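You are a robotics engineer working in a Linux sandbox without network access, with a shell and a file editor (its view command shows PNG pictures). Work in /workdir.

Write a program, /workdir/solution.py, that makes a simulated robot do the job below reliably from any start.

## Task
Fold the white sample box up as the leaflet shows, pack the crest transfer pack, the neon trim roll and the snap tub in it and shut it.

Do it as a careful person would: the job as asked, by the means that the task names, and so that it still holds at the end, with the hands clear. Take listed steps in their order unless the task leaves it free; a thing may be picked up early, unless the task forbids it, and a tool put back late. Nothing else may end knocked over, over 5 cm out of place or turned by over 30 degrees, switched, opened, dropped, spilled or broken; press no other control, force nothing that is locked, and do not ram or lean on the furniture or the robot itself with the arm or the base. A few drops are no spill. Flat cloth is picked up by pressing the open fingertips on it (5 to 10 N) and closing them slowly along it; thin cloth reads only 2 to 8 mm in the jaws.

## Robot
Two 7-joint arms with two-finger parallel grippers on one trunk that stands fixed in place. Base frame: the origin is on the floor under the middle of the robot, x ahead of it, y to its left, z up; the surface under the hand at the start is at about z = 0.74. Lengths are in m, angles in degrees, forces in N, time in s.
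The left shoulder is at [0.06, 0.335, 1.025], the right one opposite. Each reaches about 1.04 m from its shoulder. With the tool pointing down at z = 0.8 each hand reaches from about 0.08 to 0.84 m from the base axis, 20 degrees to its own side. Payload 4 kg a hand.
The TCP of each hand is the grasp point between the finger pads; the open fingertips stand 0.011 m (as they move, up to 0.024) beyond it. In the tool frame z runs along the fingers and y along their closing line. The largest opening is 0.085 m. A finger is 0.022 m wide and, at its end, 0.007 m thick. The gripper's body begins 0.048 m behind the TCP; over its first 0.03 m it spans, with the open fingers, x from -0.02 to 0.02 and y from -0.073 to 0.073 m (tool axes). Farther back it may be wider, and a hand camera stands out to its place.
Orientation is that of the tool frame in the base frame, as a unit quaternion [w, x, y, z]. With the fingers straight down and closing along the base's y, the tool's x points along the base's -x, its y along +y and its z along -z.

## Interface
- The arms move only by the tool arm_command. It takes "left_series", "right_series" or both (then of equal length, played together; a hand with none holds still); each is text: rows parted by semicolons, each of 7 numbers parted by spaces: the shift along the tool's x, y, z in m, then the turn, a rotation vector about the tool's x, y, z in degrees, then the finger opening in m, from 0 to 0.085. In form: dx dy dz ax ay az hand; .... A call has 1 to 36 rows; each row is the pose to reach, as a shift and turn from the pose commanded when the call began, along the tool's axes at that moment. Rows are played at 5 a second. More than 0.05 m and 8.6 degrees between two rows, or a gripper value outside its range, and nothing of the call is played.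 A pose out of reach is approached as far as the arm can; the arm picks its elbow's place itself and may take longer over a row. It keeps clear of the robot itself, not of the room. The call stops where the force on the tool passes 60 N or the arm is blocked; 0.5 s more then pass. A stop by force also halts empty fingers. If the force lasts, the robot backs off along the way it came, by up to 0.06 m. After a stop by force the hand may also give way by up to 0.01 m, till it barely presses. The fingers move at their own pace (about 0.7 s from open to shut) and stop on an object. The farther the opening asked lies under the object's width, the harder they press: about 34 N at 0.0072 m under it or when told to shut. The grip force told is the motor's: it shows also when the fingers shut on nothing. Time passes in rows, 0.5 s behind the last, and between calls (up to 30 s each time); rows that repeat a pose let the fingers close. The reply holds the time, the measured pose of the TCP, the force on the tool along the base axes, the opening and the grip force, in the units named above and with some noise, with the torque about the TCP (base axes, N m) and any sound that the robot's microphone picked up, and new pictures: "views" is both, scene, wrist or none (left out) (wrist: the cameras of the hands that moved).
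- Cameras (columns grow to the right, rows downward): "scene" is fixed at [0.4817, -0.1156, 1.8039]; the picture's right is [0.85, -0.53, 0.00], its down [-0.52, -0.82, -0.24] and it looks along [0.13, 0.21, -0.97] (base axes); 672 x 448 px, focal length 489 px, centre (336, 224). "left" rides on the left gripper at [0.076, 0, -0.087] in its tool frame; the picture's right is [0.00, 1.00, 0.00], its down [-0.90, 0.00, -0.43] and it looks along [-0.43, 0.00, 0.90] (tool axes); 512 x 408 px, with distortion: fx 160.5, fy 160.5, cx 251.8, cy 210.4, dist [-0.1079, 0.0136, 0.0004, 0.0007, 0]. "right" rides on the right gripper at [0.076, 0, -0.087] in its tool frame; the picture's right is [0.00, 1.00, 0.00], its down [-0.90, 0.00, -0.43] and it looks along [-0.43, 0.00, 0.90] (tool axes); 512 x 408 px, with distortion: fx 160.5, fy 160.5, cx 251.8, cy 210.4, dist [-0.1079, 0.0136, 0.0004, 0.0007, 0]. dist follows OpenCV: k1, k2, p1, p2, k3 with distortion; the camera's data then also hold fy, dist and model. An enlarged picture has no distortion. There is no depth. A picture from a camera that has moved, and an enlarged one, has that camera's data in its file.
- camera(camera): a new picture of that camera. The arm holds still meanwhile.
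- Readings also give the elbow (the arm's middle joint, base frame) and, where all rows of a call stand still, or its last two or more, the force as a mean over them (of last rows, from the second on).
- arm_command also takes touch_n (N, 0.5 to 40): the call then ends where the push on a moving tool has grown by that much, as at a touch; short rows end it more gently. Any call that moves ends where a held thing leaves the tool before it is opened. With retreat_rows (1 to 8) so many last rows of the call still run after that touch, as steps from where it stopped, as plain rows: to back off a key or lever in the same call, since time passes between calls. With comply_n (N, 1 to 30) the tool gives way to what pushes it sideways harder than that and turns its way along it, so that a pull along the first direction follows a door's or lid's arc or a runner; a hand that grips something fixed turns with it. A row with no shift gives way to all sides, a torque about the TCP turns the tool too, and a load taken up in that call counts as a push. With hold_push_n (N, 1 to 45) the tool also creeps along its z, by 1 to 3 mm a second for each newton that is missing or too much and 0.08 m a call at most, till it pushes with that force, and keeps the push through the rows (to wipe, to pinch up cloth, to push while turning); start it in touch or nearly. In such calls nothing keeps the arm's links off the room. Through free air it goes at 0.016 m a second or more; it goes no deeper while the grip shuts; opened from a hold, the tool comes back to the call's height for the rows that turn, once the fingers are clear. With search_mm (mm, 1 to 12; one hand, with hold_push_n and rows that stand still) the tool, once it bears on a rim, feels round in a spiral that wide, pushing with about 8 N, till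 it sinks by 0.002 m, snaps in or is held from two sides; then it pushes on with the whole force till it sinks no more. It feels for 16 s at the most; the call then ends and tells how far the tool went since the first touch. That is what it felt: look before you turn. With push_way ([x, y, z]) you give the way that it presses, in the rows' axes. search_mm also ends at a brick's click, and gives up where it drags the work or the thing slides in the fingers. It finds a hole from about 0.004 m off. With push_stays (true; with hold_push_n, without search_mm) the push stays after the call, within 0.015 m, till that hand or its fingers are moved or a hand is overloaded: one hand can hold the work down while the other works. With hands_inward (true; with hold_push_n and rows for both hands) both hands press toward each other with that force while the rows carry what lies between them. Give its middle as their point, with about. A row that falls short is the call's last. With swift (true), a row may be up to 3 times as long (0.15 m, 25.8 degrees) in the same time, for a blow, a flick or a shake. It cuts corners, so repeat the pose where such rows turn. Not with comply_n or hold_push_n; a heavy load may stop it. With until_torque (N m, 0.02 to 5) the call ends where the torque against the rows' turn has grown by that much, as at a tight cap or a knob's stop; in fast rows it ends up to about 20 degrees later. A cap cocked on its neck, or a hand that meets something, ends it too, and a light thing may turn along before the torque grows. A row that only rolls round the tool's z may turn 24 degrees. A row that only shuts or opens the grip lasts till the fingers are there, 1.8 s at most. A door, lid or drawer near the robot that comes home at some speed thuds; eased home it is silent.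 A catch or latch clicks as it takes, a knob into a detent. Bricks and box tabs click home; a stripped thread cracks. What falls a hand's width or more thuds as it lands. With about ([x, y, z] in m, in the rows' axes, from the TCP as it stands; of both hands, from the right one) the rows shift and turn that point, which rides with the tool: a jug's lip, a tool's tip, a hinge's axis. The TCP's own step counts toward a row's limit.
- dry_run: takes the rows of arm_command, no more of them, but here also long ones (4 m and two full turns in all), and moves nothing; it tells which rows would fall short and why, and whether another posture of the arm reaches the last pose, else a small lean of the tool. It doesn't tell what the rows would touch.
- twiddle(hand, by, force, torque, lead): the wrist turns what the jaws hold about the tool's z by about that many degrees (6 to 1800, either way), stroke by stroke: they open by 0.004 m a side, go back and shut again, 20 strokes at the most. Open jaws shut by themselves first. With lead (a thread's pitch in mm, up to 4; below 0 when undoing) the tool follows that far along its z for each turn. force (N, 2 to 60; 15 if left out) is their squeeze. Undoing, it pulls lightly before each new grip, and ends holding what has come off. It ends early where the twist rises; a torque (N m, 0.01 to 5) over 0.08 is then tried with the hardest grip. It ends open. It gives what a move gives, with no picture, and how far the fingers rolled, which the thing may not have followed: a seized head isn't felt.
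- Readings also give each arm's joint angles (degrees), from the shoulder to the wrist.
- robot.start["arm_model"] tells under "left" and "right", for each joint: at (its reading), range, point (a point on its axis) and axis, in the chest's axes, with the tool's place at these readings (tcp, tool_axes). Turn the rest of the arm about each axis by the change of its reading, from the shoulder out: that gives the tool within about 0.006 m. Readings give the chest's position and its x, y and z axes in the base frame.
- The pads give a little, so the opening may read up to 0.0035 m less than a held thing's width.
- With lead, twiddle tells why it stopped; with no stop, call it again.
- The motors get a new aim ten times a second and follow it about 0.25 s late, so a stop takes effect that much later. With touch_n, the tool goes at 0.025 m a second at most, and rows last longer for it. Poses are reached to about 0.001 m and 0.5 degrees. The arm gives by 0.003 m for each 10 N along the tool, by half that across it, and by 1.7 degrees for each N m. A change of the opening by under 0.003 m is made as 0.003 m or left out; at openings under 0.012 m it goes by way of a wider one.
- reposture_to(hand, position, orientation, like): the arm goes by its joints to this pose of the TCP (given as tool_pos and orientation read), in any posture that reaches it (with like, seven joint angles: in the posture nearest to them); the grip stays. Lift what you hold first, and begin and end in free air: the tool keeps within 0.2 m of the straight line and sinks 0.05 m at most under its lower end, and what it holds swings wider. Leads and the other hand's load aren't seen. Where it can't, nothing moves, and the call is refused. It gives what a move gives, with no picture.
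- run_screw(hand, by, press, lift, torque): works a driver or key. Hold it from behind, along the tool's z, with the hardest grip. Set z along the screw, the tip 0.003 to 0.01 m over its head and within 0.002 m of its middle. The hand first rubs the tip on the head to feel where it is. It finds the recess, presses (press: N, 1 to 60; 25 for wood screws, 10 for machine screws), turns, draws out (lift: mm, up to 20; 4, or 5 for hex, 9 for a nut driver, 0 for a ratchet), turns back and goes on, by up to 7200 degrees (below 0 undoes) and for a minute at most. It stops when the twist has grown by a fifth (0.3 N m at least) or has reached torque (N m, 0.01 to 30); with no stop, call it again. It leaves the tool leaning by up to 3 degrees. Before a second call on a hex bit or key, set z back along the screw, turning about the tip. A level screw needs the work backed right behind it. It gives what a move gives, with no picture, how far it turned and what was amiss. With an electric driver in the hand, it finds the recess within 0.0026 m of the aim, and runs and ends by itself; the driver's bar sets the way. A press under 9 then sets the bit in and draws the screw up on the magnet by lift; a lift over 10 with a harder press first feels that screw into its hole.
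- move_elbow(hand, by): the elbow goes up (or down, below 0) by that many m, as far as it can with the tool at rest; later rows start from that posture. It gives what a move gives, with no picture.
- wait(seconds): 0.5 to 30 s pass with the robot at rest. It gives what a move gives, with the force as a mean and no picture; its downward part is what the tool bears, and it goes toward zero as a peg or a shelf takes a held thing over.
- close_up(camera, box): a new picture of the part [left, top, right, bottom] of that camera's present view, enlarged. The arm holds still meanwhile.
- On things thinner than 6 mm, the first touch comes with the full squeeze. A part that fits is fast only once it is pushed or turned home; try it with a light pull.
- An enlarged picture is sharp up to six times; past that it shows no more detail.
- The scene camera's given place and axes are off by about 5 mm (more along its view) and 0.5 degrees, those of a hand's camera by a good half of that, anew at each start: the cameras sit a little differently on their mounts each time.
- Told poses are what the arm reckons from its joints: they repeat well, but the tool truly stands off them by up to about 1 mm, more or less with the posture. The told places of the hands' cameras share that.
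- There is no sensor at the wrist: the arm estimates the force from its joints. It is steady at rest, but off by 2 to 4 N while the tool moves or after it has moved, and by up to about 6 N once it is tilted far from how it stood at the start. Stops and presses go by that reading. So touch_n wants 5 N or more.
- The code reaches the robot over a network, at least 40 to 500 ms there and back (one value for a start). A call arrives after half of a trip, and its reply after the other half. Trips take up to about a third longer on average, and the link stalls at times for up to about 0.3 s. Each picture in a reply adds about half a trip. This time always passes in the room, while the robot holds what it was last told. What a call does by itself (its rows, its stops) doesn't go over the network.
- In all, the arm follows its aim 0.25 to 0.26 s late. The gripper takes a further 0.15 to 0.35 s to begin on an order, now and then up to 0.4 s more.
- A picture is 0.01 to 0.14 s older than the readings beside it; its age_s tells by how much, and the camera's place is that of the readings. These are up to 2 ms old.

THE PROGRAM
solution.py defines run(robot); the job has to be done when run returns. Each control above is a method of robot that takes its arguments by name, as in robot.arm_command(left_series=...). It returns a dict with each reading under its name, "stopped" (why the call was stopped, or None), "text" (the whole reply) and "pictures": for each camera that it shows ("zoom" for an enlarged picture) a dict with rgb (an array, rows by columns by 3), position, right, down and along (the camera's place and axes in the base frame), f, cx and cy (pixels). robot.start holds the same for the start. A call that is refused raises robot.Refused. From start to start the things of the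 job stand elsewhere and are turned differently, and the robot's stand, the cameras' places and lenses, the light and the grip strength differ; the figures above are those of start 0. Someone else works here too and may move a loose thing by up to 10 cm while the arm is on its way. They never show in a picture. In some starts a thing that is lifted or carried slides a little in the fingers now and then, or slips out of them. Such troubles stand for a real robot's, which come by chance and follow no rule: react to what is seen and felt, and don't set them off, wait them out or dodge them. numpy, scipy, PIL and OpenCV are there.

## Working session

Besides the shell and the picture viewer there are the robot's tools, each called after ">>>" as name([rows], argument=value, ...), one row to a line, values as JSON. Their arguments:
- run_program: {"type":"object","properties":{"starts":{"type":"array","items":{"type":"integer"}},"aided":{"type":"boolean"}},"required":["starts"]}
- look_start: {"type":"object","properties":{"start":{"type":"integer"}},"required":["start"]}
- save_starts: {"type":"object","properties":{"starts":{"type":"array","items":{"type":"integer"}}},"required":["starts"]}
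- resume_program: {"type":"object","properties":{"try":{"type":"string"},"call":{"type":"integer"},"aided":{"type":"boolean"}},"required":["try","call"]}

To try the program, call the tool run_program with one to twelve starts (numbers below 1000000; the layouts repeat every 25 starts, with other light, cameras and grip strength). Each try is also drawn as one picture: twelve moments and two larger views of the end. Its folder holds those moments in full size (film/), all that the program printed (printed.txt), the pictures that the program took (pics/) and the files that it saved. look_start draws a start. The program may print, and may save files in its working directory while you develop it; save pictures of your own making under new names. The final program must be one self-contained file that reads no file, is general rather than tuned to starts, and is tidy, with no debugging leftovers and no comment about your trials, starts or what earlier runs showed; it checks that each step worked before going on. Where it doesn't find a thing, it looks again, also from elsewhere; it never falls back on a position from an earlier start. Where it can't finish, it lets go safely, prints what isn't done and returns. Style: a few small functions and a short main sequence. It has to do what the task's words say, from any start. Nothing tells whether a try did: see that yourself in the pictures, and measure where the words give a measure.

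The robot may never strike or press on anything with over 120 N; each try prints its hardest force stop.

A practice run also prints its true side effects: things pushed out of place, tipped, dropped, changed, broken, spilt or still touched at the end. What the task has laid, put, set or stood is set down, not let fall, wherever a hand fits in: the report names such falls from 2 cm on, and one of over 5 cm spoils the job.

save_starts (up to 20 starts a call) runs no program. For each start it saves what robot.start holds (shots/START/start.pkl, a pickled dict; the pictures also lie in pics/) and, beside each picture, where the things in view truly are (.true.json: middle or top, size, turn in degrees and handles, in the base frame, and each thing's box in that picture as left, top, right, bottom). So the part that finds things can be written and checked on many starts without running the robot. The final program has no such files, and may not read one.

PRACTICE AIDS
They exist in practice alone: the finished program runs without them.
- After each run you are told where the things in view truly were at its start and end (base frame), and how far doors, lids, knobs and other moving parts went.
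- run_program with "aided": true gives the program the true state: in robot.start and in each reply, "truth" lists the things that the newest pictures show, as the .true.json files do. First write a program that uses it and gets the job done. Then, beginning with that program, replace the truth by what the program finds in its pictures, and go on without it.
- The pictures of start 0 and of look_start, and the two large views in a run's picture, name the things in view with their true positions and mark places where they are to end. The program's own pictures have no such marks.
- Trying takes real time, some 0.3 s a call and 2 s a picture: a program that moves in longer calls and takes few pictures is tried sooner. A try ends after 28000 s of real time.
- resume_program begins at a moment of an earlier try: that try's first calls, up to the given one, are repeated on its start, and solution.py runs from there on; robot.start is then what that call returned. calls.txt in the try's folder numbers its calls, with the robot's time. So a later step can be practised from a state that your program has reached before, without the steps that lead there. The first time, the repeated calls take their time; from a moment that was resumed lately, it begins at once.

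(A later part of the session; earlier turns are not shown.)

>>> resume_program(try="runs/047_start10", call=170, aided=true)

```text
start 10: the program ran to its end; ended at 444 s after 32 calls; force stops 0; side effects: none; picture: runs/052_start10/film.png
truly, at the start (base frame, m): white sample box middle [0.619, 0.033, 0.741], turned 32.0 degrees; crest transfer pack middle [0.704, 0.32, 0.751], turned -79.0 degrees; white sample box inside top [0.618, 0.034, 0.743], turned 32.0 degrees; neon trim roll middle [0.689, -0.322, 0.752], turned 8.0 degrees; snap tub middle [0.715, -0.228, 0.755], turned 155.0 degrees; white sample box back wall middle [0.563, 0.122, 0.741], turned to -0.0 degrees (shut 90.0, open 0.0); white sample box lid middle [0.509, 0.208, 0.741], turned to -0.0 degrees (shut 90.0, open 0.0); white sample box left back ear middle [0.469, 0.063, 0.741], turned to 0.0 degrees (shut 90.0, open 0.0); white sample box left lid wing middle [0.422, 0.157, 0.741], turned to 0.0 degrees (shut 90.0, open 0.0); white sample box right back ear middle [0.656, 0.181, 0.741], turned to 0.0 degrees (shut 90.0, open 0.0); white sample box left front ear middle [0.582, -0.117, 0.741], turned to -0.0 degrees (shut 90.0, open 0.0); white sample box right lid wing middle [0.593, 0.264, 0.741], turned to 0.0 degrees (shut 90.0, open 0.0); white sample box left side middle [0.525, -0.026, 0.741], turned to 0.0 degrees (shut 90.0, open 0.0); white sample box lid flap middle [0.458, 0.289, 0.741], turned to 0.0 degrees (shut 90.0, open 0.0); white sample box right side middle [0.713, 0.092, 0.741], turned to -0.0 degrees (shut 90.0, open 0.0); white sample box wall top middle [0.69, -0.08, 0.741], turned to -0.0 degrees (shut 90.0, open 0.0)
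truly, at the end (base frame, m): white sample box middle [0.546, -0.038, 0.742], turned 9.0 degrees; crest transfer pack middle [0.704, 0.32, 0.751], turned -79.0 degrees; white sample box inside top [0.546, -0.037, 0.743], turned 9.0 degrees; neon trim roll middle [0.689, -0.322, 0.752], turned 8.0 degrees; snap tub middle [0.715, -0.228, 0.755], turned 155.0 degrees; white sample box inner wall middle [0.56, -0.127, 0.795], turned to 70.3 degrees (shut 90.0, open 0.0); white sample box wall top middle [0.564, -0.148, 0.783], turned to 36.5 degrees (shut 90.0, open 0.0); white sample box front wall middle [0.561, -0.134, 0.761], turned to 51.9 degrees (shut 90.0, open 0.0); white sample box left front ear middle [0.501, -0.126, 0.767], turned to 88.7 degrees (shut 90.0, open 0.0); white sample box right front ear middle [0.617, -0.107, 0.768], turned to 88.2 degrees (shut 90.0, open 0.0); white sample box left back ear middle [0.474, 0.03, 0.767], turned to 88.3 degrees (shut 90.0, open 0.0); white sample box left side middle [0.46, -0.052, 0.766], turned to 87.6 degrees (shut 90.0, open 0.0); white sample box back wall middle [0.529, 0.066, 0.742], turned to -0.0 degrees (shut 90.0, open 0.0); white sample box right back ear middle [0.594, 0.049, 0.767], turned to 88.2 degrees (shut 90.0, open 0.0); white sample box right side middle [0.633, -0.024, 0.766], turned to 85.9 degrees (shut 90.0, open 0.0); white sample box lid middle [0.513, 0.165, 0.741], turned to 0.0 degrees (shut 90.0, open 0.0)
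truly, parts that move: white sample box back wall turns from 90 (shut) to 0 (open) degrees: -0 at the start, -0.8 to 1.8 on the way, -0 at the end; white sample box lid turns from 90 (shut) to 0 (open) degrees: -0 at the start, -0.1 to 1.2 on the way, 0 at the end; white sample box left back ear turns from 90 (shut) to 0 (open) degrees: 0 at the start, 0 to 88.8 on the way, 88.3 at the end; white sample box left lid wing turns from 90 (shut) to 0 (open) degrees: 0 at the start, 0 to 0 on the way, 0 at the end; white sample box right back ear turns from 90 (shut) to 0 (open) degrees: 0 at the start, 0 to 88.6 on the way, 88.2 at the end; white sample box left front ear turns from 90 (shut) to 0 (open) degrees: -0 at the start, -0 to 90.8 on the way, 88.7 at the end; white sample box right lid wing turns from 90 (shut) to 0 (open) degrees: 0 at the start, 0 to 0.1 on the way, 0.1 at the end; white sample box left side turns from 90 (shut) to 0 (open) degrees: 0 at the start, 0 to 88 on the way, 87.6 at the end
      rolled fw=89 wt=47 iw=105 fs=87 ffe=90 fbe=89 ns=88 nfe=90 nbe=89 (array([558., -41., 741.]), 0.0) r e[ 0.7 -0.4  0.5] F[ 1.  -4.7 -0.1] w29.6
      squeezed fw=90 wt=59 iw=120 fs=88 ffe=90 fbe=89 ns=88 nbe=89 (array([558., -41., 741.]), 0.0) r e[ 0.8 -4.5 -0.2] F[-0.6 -6.8  0.2] w9.2
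      unheld fw=90 wt=60 iw=120 fs=88 ffe=90 fbe=89 ns=88 nbe=89 (array([558., -38., 742.]), 0.0) l e[ 0.5 -1.  -0.5] F[-1.9  0.3  0. ] w0.0 r e[ 1.   0.6 -0.3] F[ 0.8 -1.7  0. ] w9.2
wall at -76.9
      on top fw=90 wt=60 iw=119 bw=-1 fs=88 ffe=90 fbe=89 ns=88 nbe=89 (array([558., -38., 742.]), 0.0) l e[ 0.6 -0.7 -1.5] F[0.7 0.3 4.2] w0.0 r e[ 0.5 -0.1 -0.5] F[ 1.1 -3.3  0.8] w9.2
      down 10 fw=90 wt=61 iw=119 fs=88 ffe=90 fbe=89 ns=88 nbe=89 (array([558., -38., 742.]), 0.0) l e[ 2.8 -1.1  6.1] F[ 3.  -0.5 14.6] w0.0 r e[ 0.7  0.3 -0.6] F[ 0.9 -3.4  1.4] w9.2
      down 18 fw=90 wt=61 iw=118 fs=88 ffe=90 fbe=89 ns=88 nbe=89 (array([558., -38., 742.]), 0.0) l e[ 4.6 -2.7 13.9] F[ 2.5 -0.5 25.3] w0.0 r e[ 0.6  0.3 -0.6] F[ 1.3 -3.1  1. ] w9.2
      down 25 fw=90 wt=63 iw=117 bw=-1 fs=88 ffe=90 fbe=88 ns=88 nbe=89 (array([558., -40., 743.]), 1.0) l e[1.1 4.8 1.7] F[-0.2  1.2 -1.1] w0.0 r e[ 1.  -0.1 -0.6] F[ 1.5 -1.4  0.8] w9.2
      open wt=50 iw=102 bw=2 lid=1 fs=88 ffe=89 fbe=88 ns=88 nbe=88 (array([546., -49., 778.]), 19.0) l e[ 0.2 -0.5 -1.4] F[ 1.6 -0.8  2.4] w0.0 r e[0.2 0.1 0.1] F[-0.2 -2.6 -2. ] w25.2
      free fw=52 wt=36 iw=70 fs=86 ffe=88 fbe=88 ns=88 nfe=89 nbe=88 (array([546., -38., 742.]), 9.0) l e[ 0.3 -0.5 -0.7] F[-1.4 -2.  -0.3] w0.0 r e[-0.1  0.3  0.5] F[-1.  -1.4 -1.9] w24.4
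```

```bash
cd /workdir && wc -l src/*.py && cat build.sh
```

```text
  175 src/a_arms.py
   90 src/b_box.py
   56 src/c2_cell.py
  250 src/c_vision.py
  289 src/d_fold.py
  183 src/e_items.py
  151 src/f_main.py
 1194 total
#!/bin/bash
cd /workdir; cat src/a_arms.py src/b_box.py src/c_vision.py src/c2_cell.py src/d_fold.py src/e_items.py src/f_main.py > prog.py; python3 -c "import prog"
```

```bash
cd /workdir && cat src/a_arms.py src/b_box.py
```

```text
"""Folds a roll-end mailer box from its flat blank, packs three things in it and shuts it.

Lengths are in mm, angles in degrees. The box frame has its origin on the table under the middle of
the box's floor, u pointing away from the robot and v pointing to the lid.
"""
import re
from collections import namedtuple
from contextlib import suppress
from copy import deepcopy
from itertools import product

import cv2
import numpy as np
from scipy.ndimage import binary_fill_holes
from scipy.optimize import least_squares
from scipy.spatial.transform import Rotation

U, V, Z = np.eye(3)
TABLE = 740.0
SHOULDER = {'left': np.array([60.0, 335, 0]), 'right': np.array([60.0, -335, 0])}
REACH = 705      # from the shoulder, with the fingers straight down
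WRIST = 310      # from the wrist to the fingertips

Pose = namedtuple('Pose', 'p R w')


class Failed(Exception):
    """A step could not be done."""


# ---------------------------------------------------------------- poses and arms

def turn(axis, angle):
    return Rotation.from_rotvec(np.multiply(axis, angle), degrees=True).as_matrix()


def way(angle):
    return turn(Z, angle) @ U


def heading(vector):
    return np.degrees(np.arctan2(vector[1], vector[0]))


def wrap(angle, period=360):
    return (angle + period / 2) % period - period / 2


def unit(vector):
    return vector / np.linalg.norm(vector, axis=-1, keepdims=True)


def upright(facing=0, lean=0):
    """Fingers down, the camera on the side `facing`, the hand leaning to the second axis."""
    return turn(-U, lean) @ turn(Z, facing) @ np.diag([1.0, -1, -1])


def tip(point, R, opening=0, spot=(0, 0, 0), gap=None):
    """The pose that brings a spot (tool axes, from the fingertips, `gap` apart) to the point."""
    gap = opening if gap is None else gap
    length = np.sqrt(57.15 ** 2 - (gap / 2 - 5.8) ** 2) - 32.4
    return Pose(np.asarray(point, float) - R @ (np.asarray(spot) + length * Z), R, opening)


def shifted(pose, shift):
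    return pose._replace(p=pose.p + shift)


def outward(hand, point):
    return (point - SHOULDER[hand]) * (1, 1, 0)


def pressed(hand, pose, depth):
    """The aim that presses straight down: the arm gives away from its shoulder as well as up."""
    return shifted(pose, -depth * (Z + 0.33 * unit(outward(hand, pose.p))))


def tween(a, b, share):
    """A pose between two others. The wrist never rolls the camera past the robot's side."""
    facing = [heading(pose.R[:, 0]) for pose in (a, b)]
    tilt = [Rotation.from_matrix(pose.R @ upright(f).T).as_rotvec() for pose, f in zip((a, b), facing)]
    R = Rotation.from_rotvec(tilt[0] + share * (tilt[1] - tilt[0])).as_matrix()
    return Pose(a.p + share * (b.p - a.p), R @ upright(facing[0] + share * (facing[1] - facing[0])), b.w)


def angle_between(a, b):
    return np.degrees(Rotation.from_matrix(a.R.T @ b.R).magnitude())


def rows_needed(a, b, step):
    half = tween(a, b, 0.5)
    angle = 2 * max(angle_between(a, half), angle_between(half, b))
    return max(1, int(np.ceil(max(np.linalg.norm(b.p - a.p) / step, angle / 7.5) - 1e-6)))


def subdivided(start, goals, step):
    """Rows of poses for both hands that lead through the goals in short enough steps."""
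    rows = []
    for a, b in zip([start, *goals], goals):
        count = max(rows_needed(a[hand], b[hand], step) for hand in SHOULDER)
        rows += [{hand: tween(a[hand], b[hand], (k + 1) / count) for hand in SHOULDER} for k in range(count)]
    return rows


def series(start, poses):
    rows = [[*(start.R.T @ (p - start.p) / 1000), *Rotation.from_matrix(start.R.T @ R).as_rotvec(degrees=True),
             w / 1000] for p, R, w in poses]
    return '; '.join(' '.join(f'{x:.5f}' for x in row) for row in rows)


class Arms:
    """Moves the hands along paths of poses in the base frame."""

    def __init__(self, robot):
        self.robot, self.reading = robot, robot.start
        self.aim = {hand: self.measured(hand) for hand in SHOULDER}
        self.commanded = dict(self.aim)
        self.heard = ''

    def measured(self, hand):
        w, x, y, z = self.reading[hand + '_orientation']
        return Pose(1000 * np.array(self.reading[hand + '_tool_pos']), Rotation.from_quat([x, y, z, w]).as_matrix(),
                    float(np.clip(1000 * self.reading[hand + '_gripper_width'], 0, 85)))

    def resync(self, hand):
        """After a stop the commanded pose is only roughly known; the reading of a free hand tells it."""
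        here, aim = self.measured(hand), self.aim[hand]
        if np.linalg.norm(here.p - aim.p) > 1.7 or angle_between(here, aim) > 0.6:
            self.aim[hand] = self.commanded[hand] = here._replace(w=aim.w)

    def wait(self, seconds):
        self.reading = self.robot.wait(seconds=seconds)

    def reposture(self, hand, pose):
        x, y, z, w = Rotation.from_matrix(pose.R).as_quat().tolist()
        self.reading = self.robot.reposture_to(hand=hand, position=(pose.p / 1000).tolist(), orientation=[w, x, y, z],
                                               like=[-15, 30, -40, 85, 20, 72, -25])
        self.aim[hand] = self.commanded[hand] = pose

    def move(self, paths, step=45, carrying=False, **options):
        """Follows the paths together. Returns why the move was stopped, or None.

        Card that slides off the fingers stops the arm like a lost load; then the move goes on,
        as it does after a pose that was out of reach.
        """
        goals = [{**self.aim, **{hand: path[min(i, len(path) - 1)] for hand, path in paths.items()}}
                 for i in range(max(map(len, paths.values())))]
        rows = subdivided(self.aim, goals, step)
        for _ in range(len(rows) + 8):
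            hands = [hand for hand in SHOULDER if hand in paths or self.commanded[hand] is not self.aim[hand]]
            done, stopped = self.play(hands, rows[:36], options)
            if stopped and (carrying or 'left the tool' not in stopped):
                self.aim.update({hand: self.commanded[hand] for hand in paths})
                return stopped
            rows = subdivided(self.commanded, rows[done:], 48)
            if not rows:
                return None
        raise Failed('the arm keeps being stopped')

    def play(self, hands, rows, options):
        """Makes one call. Returns how many rows are done with, and why it was stopped."""
        calls = {hand + '_series': series(self.commanded[hand], [row[hand] for row in rows]) for hand in hands}
        self.reading = self.robot.arm_command(**calls, **options)
        text, stopped = self.reading['text'], self.reading['stopped']
        self.heard += ''.join(re.findall(r'heard:.*', text))
        short = dict(re.findall(r'(\w+) hand out of reach.*?row (\d+)', text))
        done = min(map(int, short.values()), default=len(rows))
        for hand in hands:
            pose = rows[done - 1][hand]
            self.aim[hand] = self.commanded[hand] = self.measured(hand)._replace(w=pose.w) if hand in short else pose
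        if stopped:
            row = re.search(r'row (\d+)', stopped)
            done = max(0, int(row.group(1)) - 2) if row else 0
            self.commanded = {hand: self.measured(hand)._replace(w=rows[done][hand].w) for hand in SHOULDER}
        return done, stopped


# ---------------------------------------------------------------- the box

# A panel hangs on its parent by a hinge and lies `out` from it in the flat blank. Its cut edges, and
# the folded ones that show from outside, are lines of (u, v) points with the panel on their left.
Panel = namedtuple('Panel', 'parent hinge out cuts folds', defaults=[()])


def mirrored(lines):
    return [[(-u, v) for u, v in line[::-1]] for line in lines]


def blank_panels():
    def both(*lines):
        return list(lines) + mirrored(lines)
    panels = {
        'front wall': Panel(None, 81.6, -V, both([(87.5, -129), (87.5, -85)])),
        'wall top': Panel('front wall', 129.6, -V, [], both([(84, -128.1), (0, -128.1)])),
        'inner wall': Panel('wall top', 136.5, -V, both([(81.5, -183), (84, -142)], [(66, -183), (81.5, -183)],
                                                        [(33, -186), (62, -186)], [(0, -183), (29, -183)])),
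        'back wall': Panel(None, 81.6, V, both([(86.5, 85), (86.5, 128)])),
        'lid': Panel('back wall', 129.6, V, [], both([(83.5, 140), (83.5, 276)], [(76, 284.1), (0, 284.1)])),
        'flap': Panel('lid', 282.6, V, both([(77, 286), (65.5, 322), (0, 322)])),
    }
    for name, out, flip in (('far', U, list), ('near', -U, mirrored)):
        panels[name + ' side'] = Panel(None, 86.5, out, flip([[(135, -76), (135, 76)]]))
        panels[name + ' front ear'] = Panel(name + ' side', 78.2, -V,
                                            flip([[(92, -138.5), (123, -138.5), (133, -118), (133, -82)]]))
        panels[name + ' back ear'] = Panel(name + ' side', 78.2, V,
                                           flip([[(133, 82), (133, 113), (123, 133.5), (92, 133.5)]]))
        panels[name + ' wing'] = Panel('lid', 82, out, flip([[(122.5, 180), (122.5, 260), (86, 274.5)]]))
    return panels


def dotted(lines):
    """Points about 7 mm apart along the lines, in the middle of the card, and the direction at each."""
    dots = [(a + share * (b - a), unit(b - a)) for line in lines for a, b in zip(np.array(line), np.array(line[1:]))
            for share in np.linspace(0, 1, 2 * round(np.linalg.norm(b - a) / 7) + 1)[1::2]]
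    points, tangents = np.pad(np.reshape(dots, (-1, 2, 2)), ((0, 0), (0, 0), (0, 1))).transpose(1, 0, 2)
    return points + 1.5 * Z, tangents


PANELS = blank_panels()
DOTS = {name: (dotted(panel.cuts), dotted(panel.folds)) for name, panel in PANELS.items()}
LOCKED = {'front wall': 89.5, 'wall top': 92, 'inner wall': 87, 'far side': 89.5, 'near side': 89.5,
          'far front ear': 90, 'near front ear': 90}


class Box:
    """Where the box stands and how far each of its creases is folded."""

    def __init__(self, origin, yaw, sign):
        self.origin, self.yaw, self.sign = np.array([*origin[:2], TABLE]), yaw, sign
        self.front_hand, self.lid_hand = ('right', 'left')[::sign]
        self.angles = dict.fromkeys(PANELS, 0.0)
        self.fixed, self.hidden = [], []

    @property
    def axes(self):
        return turn(Z, self.yaw) * (1, self.sign, 1)

    def point(self, local):
        return self.origin + np.asarray(local) @ self.axes.T

    def local(self, point):
        return (point - self.origin) @ self.axes

    def world(self, pose):
        return Pose(self.point(pose.p), self.axes @ pose.R * (1, self.sign, 1), pose.w)

    def placing(self, name, angles=None):
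        """The turn and shift that take a panel from the flat blank to where it is now."""
        if name is None:
            return np.eye(3), np.zeros(3)
        angles = angles or self.angles
        panel = PANELS[name]
        R, hinge = turn(np.cross(panel.out, Z), angles[name]), panel.hinge * panel.out + 1.5 * Z
        parent, shift = self.placing(panel.parent, angles)
        return parent @ R, parent @ (hinge - R @ hinge) + shift

    def lock(self):
        """With the tabs in their slots the front wall and the sides stand square."""
        self.angles.update(LOCKED)
        self.fixed, self.hidden = list(LOCKED), ['inner wall', 'far front ear', 'near front ear']

    def headroom(self):
        """A height at which the fingertips pass over the box."""
        R, shift = self.placing('lid')
        return max(130, (R @ (282.6 * V) + shift)[2] + 85)
```

```bash
cd /workdir && cat src/c_vision.py src/c2_cell.py
```

```text
# ---------------------------------------------------------------- pictures

class View:
    """A hand camera's picture, in colours that make the box's card white.

    `mount` is how the camera sits off its told place: a shift and a turn in its own axes.
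    """

    def __init__(self, picture, mount, white=None):
        self.picture, self.mount = picture, mount
        self.told_axes = np.column_stack([picture[k] for k in ('right', 'down', 'along')])
        self.eye = self.placing(mount)[0]
        rgb = cv2.GaussianBlur(picture['rgb'].astype(np.float32), (0, 0), 0.6)
        self.white = self.card_colour(rgb) if white is None else white
        self.colours = rgb / self.white
        black = (self.colours.max(axis=2) < 0.28).astype(np.uint8)
        hands = cv2.dilate(cv2.erode(black, np.ones((6, 6))), np.ones((13, 13))) > 0
        self.whiteness = np.where(hands, np.nan, 2 * self.colours[..., 2] - self.colours[..., 0])

    def card_colour(self, rgb):
        """The flat blank is the brightest thing in the middle of the table."""
        seen = self.sample(rgb, grid(range(480, 780, 5), range(-250, 250, 5), [TABLE]))
        seen = seen[np.isfinite(seen[:, 2])]
        return np.median(seen[seen[:, 2] >= np.percentile(seen[:, 2], 70)], axis=0)

    def placing(self, mount):
        return 1000 * self.picture['position'] + self.told_axes @ mount[:3], self.told_axes @ turn(mount[3:], 1)

    def project(self, points, mount=None):
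        eye, axes = self.placing(self.mount if mount is None else mount)
        seen = (points - eye) @ axes
        x, y = np.moveaxis(seen[..., :2] / np.maximum(seen[..., 2:], 1), -1, 0)
        k1, k2, p1, p2, k3 = self.picture['dist']
        r2 = x * x + y * y
        gain = 1 + r2 * (k1 + r2 * (k2 + r2 * k3)) + 2 * (p1 * y + p2 * x)
        return np.stack([self.picture['cx'] + self.picture['f'] * (x * gain + p2 * r2),
                         self.picture['cy'] + self.picture['fy'] * (y * gain + p1 * r2)], axis=-1)

    def sample(self, image, points):
        """The image's values where the points show in it; NaN outside."""
        shape = points.shape[:-1] + image.shape[2:]
        if not points.size:
            return np.zeros(shape)
        pixels = self.project(points).astype(np.float32).reshape(-1, points.shape[-2], 2)
        return cv2.remap(image, pixels, None, cv2.INTER_LINEAR, borderValue=[np.nan] * 3).reshape(shape)

    def contrast(self, points, outward_step):
        """How much whiter it is inside the edge points than outside."""
        inner, outer = (self.sample(self.whiteness, points + k * outward_step) for k in (-1, 1))
        return np.nan_to_num(inner - outer)


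def grid(*axes):
    return np.stack(np.meshgrid(*axes, indexing='ij'), axis=-1).reshape(-1, len(axes)).astype(float)


# ---------------------------------------------------------------- seeing the box

Edges = namedtuple('Edges', 'panel flat points sideways')


def family(names):
    """These panels and all that hang on them."""
    children = [name for name, panel in PANELS.items() if panel.parent in names]
    return [*names, *family(children)] if names else []


def edges_in(view, box, names, angles=None):
    """The panels' edges on the faces that the camera sees, in the box frame, with the way off the card."""
    eye, found = box.local(view.eye), []
    for name in names:
        R, shift = box.placing(name, angles)
        face = np.sign(((eye - shift) @ R)[2] - 1.5)
        for points, tangents in DOTS[name][:1 if face > 0 else 2]:
            sideways = face * np.cross(tangents @ R.T, Z)
            level = np.linalg.norm(sideways, axis=1) > 0.7
            flat = points[level] + 1.5 * face * Z
            found.append(Edges(np.full(len(flat), name), flat, flat @ R.T + shift, unit(sideways[level])))
    return Edges(*map(np.concatenate, zip(*found)))


def search_placing(box, views, names, span, turning, step):
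    """Tries the box at places and turns round where it is believed to be, and moves it to the best."""
    offsets = box.origin + grid(*[np.arange(-span, span + 1, step)] * 2, [0])
    edges = [edges_in(view, box, names) for view in views]
    thin = slice(None, None, max(1, int(step / 2)))
    best = []
    for yaw in box.yaw + np.arange(-turning, turning + 0.1, step / 2.5):
        axes = Box(box.origin, yaw, box.sign).axes
        score = sum(view.contrast(offsets[:, None] + e.points[thin] @ axes.T, (step + 1) * e.sideways[thin] @ axes.T)
                    .clip(-0.2, 0.5).sum(axis=1) for view, e in zip(views, edges))
        best.append((score.max(), yaw, score.argmax()))
    _, box.yaw, index = max(best)
    box.origin = offsets[index]


def search_angle(box, view, name):
    def score(angle):
        edges = edges_in(view, box, [n for n in family([name]) if n not in box.hidden], {**box.angles, name: angle})
        return view.contrast(box.point(edges.points), 2.5 * edges.sideways @ box.axes.T).clip(0, 0.3).sum()
    box.angles[name] = float(max(range(0, 112, 2), key=score))


def match_edges(view, box, names, reach):
    """Finds the model's edge points in the picture. Returns them with their pixels and the normals there."""
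    edges = edges_in(view, box, names)
    points, sideways = box.point(edges.points), edges.sideways @ box.axes.T
    shifts = np.arange(-reach, reach + 0.1, 0.2)
    contrast = view.contrast(points + shifts[:, None, None] * sideways, 1.6 * sideways)
    peak = contrast.argmax(axis=0)
    good = (contrast.max(axis=0) > 0.17) & (peak > 0) & (peak < len(shifts) - 1)
    points = points + shifts[peak, None] * sideways
    pixels = view.project(points)
    along = unit(view.project(points + np.cross(sideways, Z)) - pixels)
    return edges.panel[good], edges.flat[good], pixels[good], along[good, ::-1] * (1, -1)


def fit_box(box, views, names, free=(), mount_too=False):
    """Fits the box's place, the free creases and, if asked, the camera's mount to the edges seen.

    Returns how many edge points agree with the result.
    """
    start = np.array([*box.origin[:2], box.yaw, *(box.angles[name] for name in free), *views[0].mount])
    leeway = np.array([4, 4, 1.5] + [6] * len(free) + [3, 3, 3, 0.4, 0.4, 0.4])
    count = len(start) - 6 * (not mount_too)

    def apply(change):
        values = start + np.pad(change, (0, len(start) - count))
        box.origin, box.yaw = np.array([*values[:2], TABLE]), values[2]
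        box.angles.update(zip(free, values[3:-6]))
        for view in views:
            view.mount = values[-6:]

    def misses(change, matches):
        apply(change)
        result = []
        for view, (panels, flat, pixels, normals) in zip(views, matches):
            points = np.zeros_like(flat)
            for name in set(panels):
                R, shift = box.placing(name)
                points[panels == name] = flat[panels == name] @ R.T + shift
            result.append(((view.project(box.point(points)) - pixels) * normals).sum(axis=1))
        return np.concatenate([*result, change / leeway[:count]])
    change = np.zeros(count)
    for reach in (7, 4, 2.5):
        matches = [match_edges(view, box, names, reach) for view in views]
        change = least_squares(misses, change, loss='cauchy', f_scale=reach / 5, args=(matches,)).x
        left = misses(change, matches)
    return np.sum(abs(left[:-count]) < 0.8)


def find_blank(views):
    """The flat blank, wherever and however it lies, or None."""
    box = Box((640, 0), 0, 1)
    search_placing(box, views, PANELS, 180, 180, 9)
    box = Box(box.origin, wrap(box.yaw, 180), 1 if abs(wrap(box.yaw)) < 90 else -1)
    search_placing(box, views, PANELS, 12, 4, 3)
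    return box if fit_box(box, views, PANELS) > 60 else None


def observe_box(box, view, names):
    """Updates the box's place and its creases, of which the named ones may stand at any angle.

    The box is looked for where it was and, in case it has been moved, all round. Returns how many
    edge points agree with the result.
    """
    shown = [name for name in PANELS if name not in box.hidden]
    steady = [name for name in shown if name not in family(names)]
    free = [name for name in shown if name in names or (box.angles[name] > 5 and name not in box.fixed)]

    def match(guess):
        search_placing(guess, [view], steady, 8, 2.4, 2)
        for name in names:
            fit_box(guess, [view], steady, [crease for crease in free if crease in steady])
            search_angle(guess, view, name)
        return fit_box(guess, [view], shown, free)
    moved = deepcopy(box)
    search_placing(moved, [view], steady, 114, 24, 6)
    here, elsewhere = match(box), match(moved)
    if elsewhere < 1.3 * here + 10:
        return here
    box.origin, box.yaw, box.angles = moved.origin, moved.yaw, moved.angles
    return elsewhere


def seen_share(box, view, name):
    """The share of a panel's edges that show where they should."""
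    edges = edges_in(view, box, [name])
    return np.mean(view.contrast(box.point(edges.points), 2.5 * edges.sideways @ box.axes.T) > 0.15)


def find_table_edge(views):
    """The x at which the wood of the table begins."""
    points = grid(range(300, 600), range(-400, 401, 10), [TABLE]).reshape(300, -1, 3)
    wood = 0
    for view in views:
        red, _, blue = np.moveaxis(view.sample(view.colours, points), -1, 0)
        wood = wood + np.nan_to_num(red - blue).clip(0, 0.2).sum(axis=1)
    return 303 + float(np.argmax(wood[6:] - wood[:-6]))


# ---------------------------------------------------------------- seeing the three things

# `spot` is the place in the box; `tint` is positive on the thing's colour, which it has from `low` up.
Thing = namedtuple('Thing', 'name width length height low spot tint')
Place = namedtuple('Place', 'p yaw')
THINGS = [Thing('crest transfer pack', 52, 78, 22, 0, (-39, 0), (-1.05, 0, 1, -0.03)),
          Thing('neon trim roll', 54, 54, 25, 0, (35, -24), (-0.8, 1.4, -1, -0.1)),
          Thing('snap tub', 48, 48, 30, 24, (37, 35), (1, -1.8, 0.7, -0.13))]


def footprint(thing, yaw, step, margin=0):
    """A mask of the thing seen from above, with its length along `yaw`."""
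    axis = step * np.arange(-round(60 / step), round(60 / step) + 1)
    along, across = abs(grid(axis, axis) @ turn(Z, yaw)[:2, :2]).T
    outside = np.maximum(along - thing.length / 2, across - thing.width / 2)
    if thing.width == thing.length:
        outside = np.hypot(along, across) - thing.width / 2
    return np.clip((margin - outside) / step + 0.5, 0, 1).reshape(len(axis), -1).astype(np.float32)


def match_thing(view, thing, middle, span, step, yaws):
    """The place where the thing covers most of its colour and least wood, with none of its colour round it."""
    red, _, blue = np.moveaxis(view.colours, -1, 0)
    tinted = np.clip((view.colours @ thing.tint[:3] + thing.tint[3]) / 0.03, 0, 1)
    tinted[binary_fill_holes(tinted > 0.5)] = 1
    wood = np.clip((red - blue) / (red + blue + 0.05) / 0.14 - 0.5, 0, 1)
    likeness = np.maximum(2 * tinted - 1, 0.2 + 0.8 * tinted - 1.2 * wood).astype(np.float32)
    axes = [np.arange(-half, half + step / 2, step) for half in span]
    points = (middle + grid(*axes, [0])).reshape(len(axes[0]), -1, 3)
    layers = [np.nan_to_num(view.sample(likeness, points + z * Z)) for z in (thing.low, thing.height)]
    label = cv2.getStructuringElement(cv2.MORPH_ELLIPSE, [2 * round(15 / step) + 1] * 2)
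    layers = [cv2.morphologyEx(layer, cv2.MORPH_CLOSE, label) for layer in layers]
    fits = []
    for yaw in yaws if thing.width != thing.length else [0]:
        inner = footprint(thing, yaw, step)
        ring = footprint(thing, yaw, step, 12) - footprint(thing, yaw, step, 4)
        score = cv2.filter2D(np.mean(layers, axis=0), -1, inner / inner.sum())
        score -= cv2.filter2D((np.min(layers, axis=0) - 0.3).clip(0), -1, ring / ring.sum())
        fits.append((score.max(), Place(points.reshape(-1, 3)[score.argmax()], yaw)))
    return max(fits, key=lambda fit: fit[0])


def find_thing(view, thing, floor=0):
    """Where the thing stands on the table, or `floor` above it; None if it is not to be seen."""
    _, rough = match_thing(view, thing, np.array([680, 0, TABLE + floor]), (260, 720), 4, range(0, 180, 12))
    score, place = match_thing(view, thing, rough.p, (75, 75), 0.7, rough.yaw + np.arange(-12, 12.1, 1.5))
    return place if score > 0.45 else None


# ---------------------------------------------------------------- the work place

class Cell:
    """The arms, their cameras and what is known of the things on the table."""

    def __init__(self, robot):
        self.arms = Arms(robot)
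        self.mounts = {hand: np.zeros(6) for hand in SHOULDER}
        self.whites = {}
        self.box = None
        self.table_edge = None
        self.places = {}
        self.packed = []

    def move(self, hand, path, **options):
        """Follows a path given in the box frame."""
        if self.arms.move({hand: [self.box.world(pose) for pose in path]}, **options):
            raise Failed(f'the {hand} hand was stopped: {self.arms.reading["stopped"]}')

    def move_both(self, front, back, **options):
        paths = {self.box.front_hand: front, self.box.lid_hand: back}
        if self.arms.move({hand: [self.box.world(pose) for pose in paths[hand]] for hand in paths}, **options):
            raise Failed(f'the hands were stopped: {self.arms.reading["stopped"]}')

    def travel(self, hand, goal):
        """Goes up, across and down to a pose in the base frame."""
        height = TABLE + 25 + (self.box.headroom() if self.box else 130)
        now = self.arms.aim[hand]
        up, over = (shifted(pose, max(0, height - pose.p[2]) * Z) for pose in (now, goal))
        self.arms.move({hand: [up, over, goal, goal]})
        self.arms.resync(hand)

    def stand_by(self, hand):
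        """Takes a hand out of the other one's way, to its own end of the box."""
        v = -260 if hand == self.box.front_hand else 365
        pose = self.box.world(tip((0, v, 150), upright()))
        self.travel(hand, shifted(pose, (np.clip(pose.p[0], 480, 640) - pose.p[0]) * U))

    def view(self, hand):
        self.arms.resync(hand)
        view = View(self.arms.robot.camera(camera=hand)['pictures'][hand], self.mounts[hand], self.whites.get(hand))
        self.whites[hand] = view.white
        return view

    def look_down(self, hand, v, height=130):
        self.move(hand, [tip((-55, v, height), upright())] * 4)
        return self.view(hand)

    def inspect(self, hand, v, name=None, height=130):
        """Looks down on the box and updates its place. Returns the angle of the named crease."""
        for higher in (0, 40, 80):
            if observe_box(self.box, self.look_down(hand, v, height + higher), [name] if name else []) > 25:
                return self.box.angles.get(name)
        raise Failed('the box is not to be seen')
```

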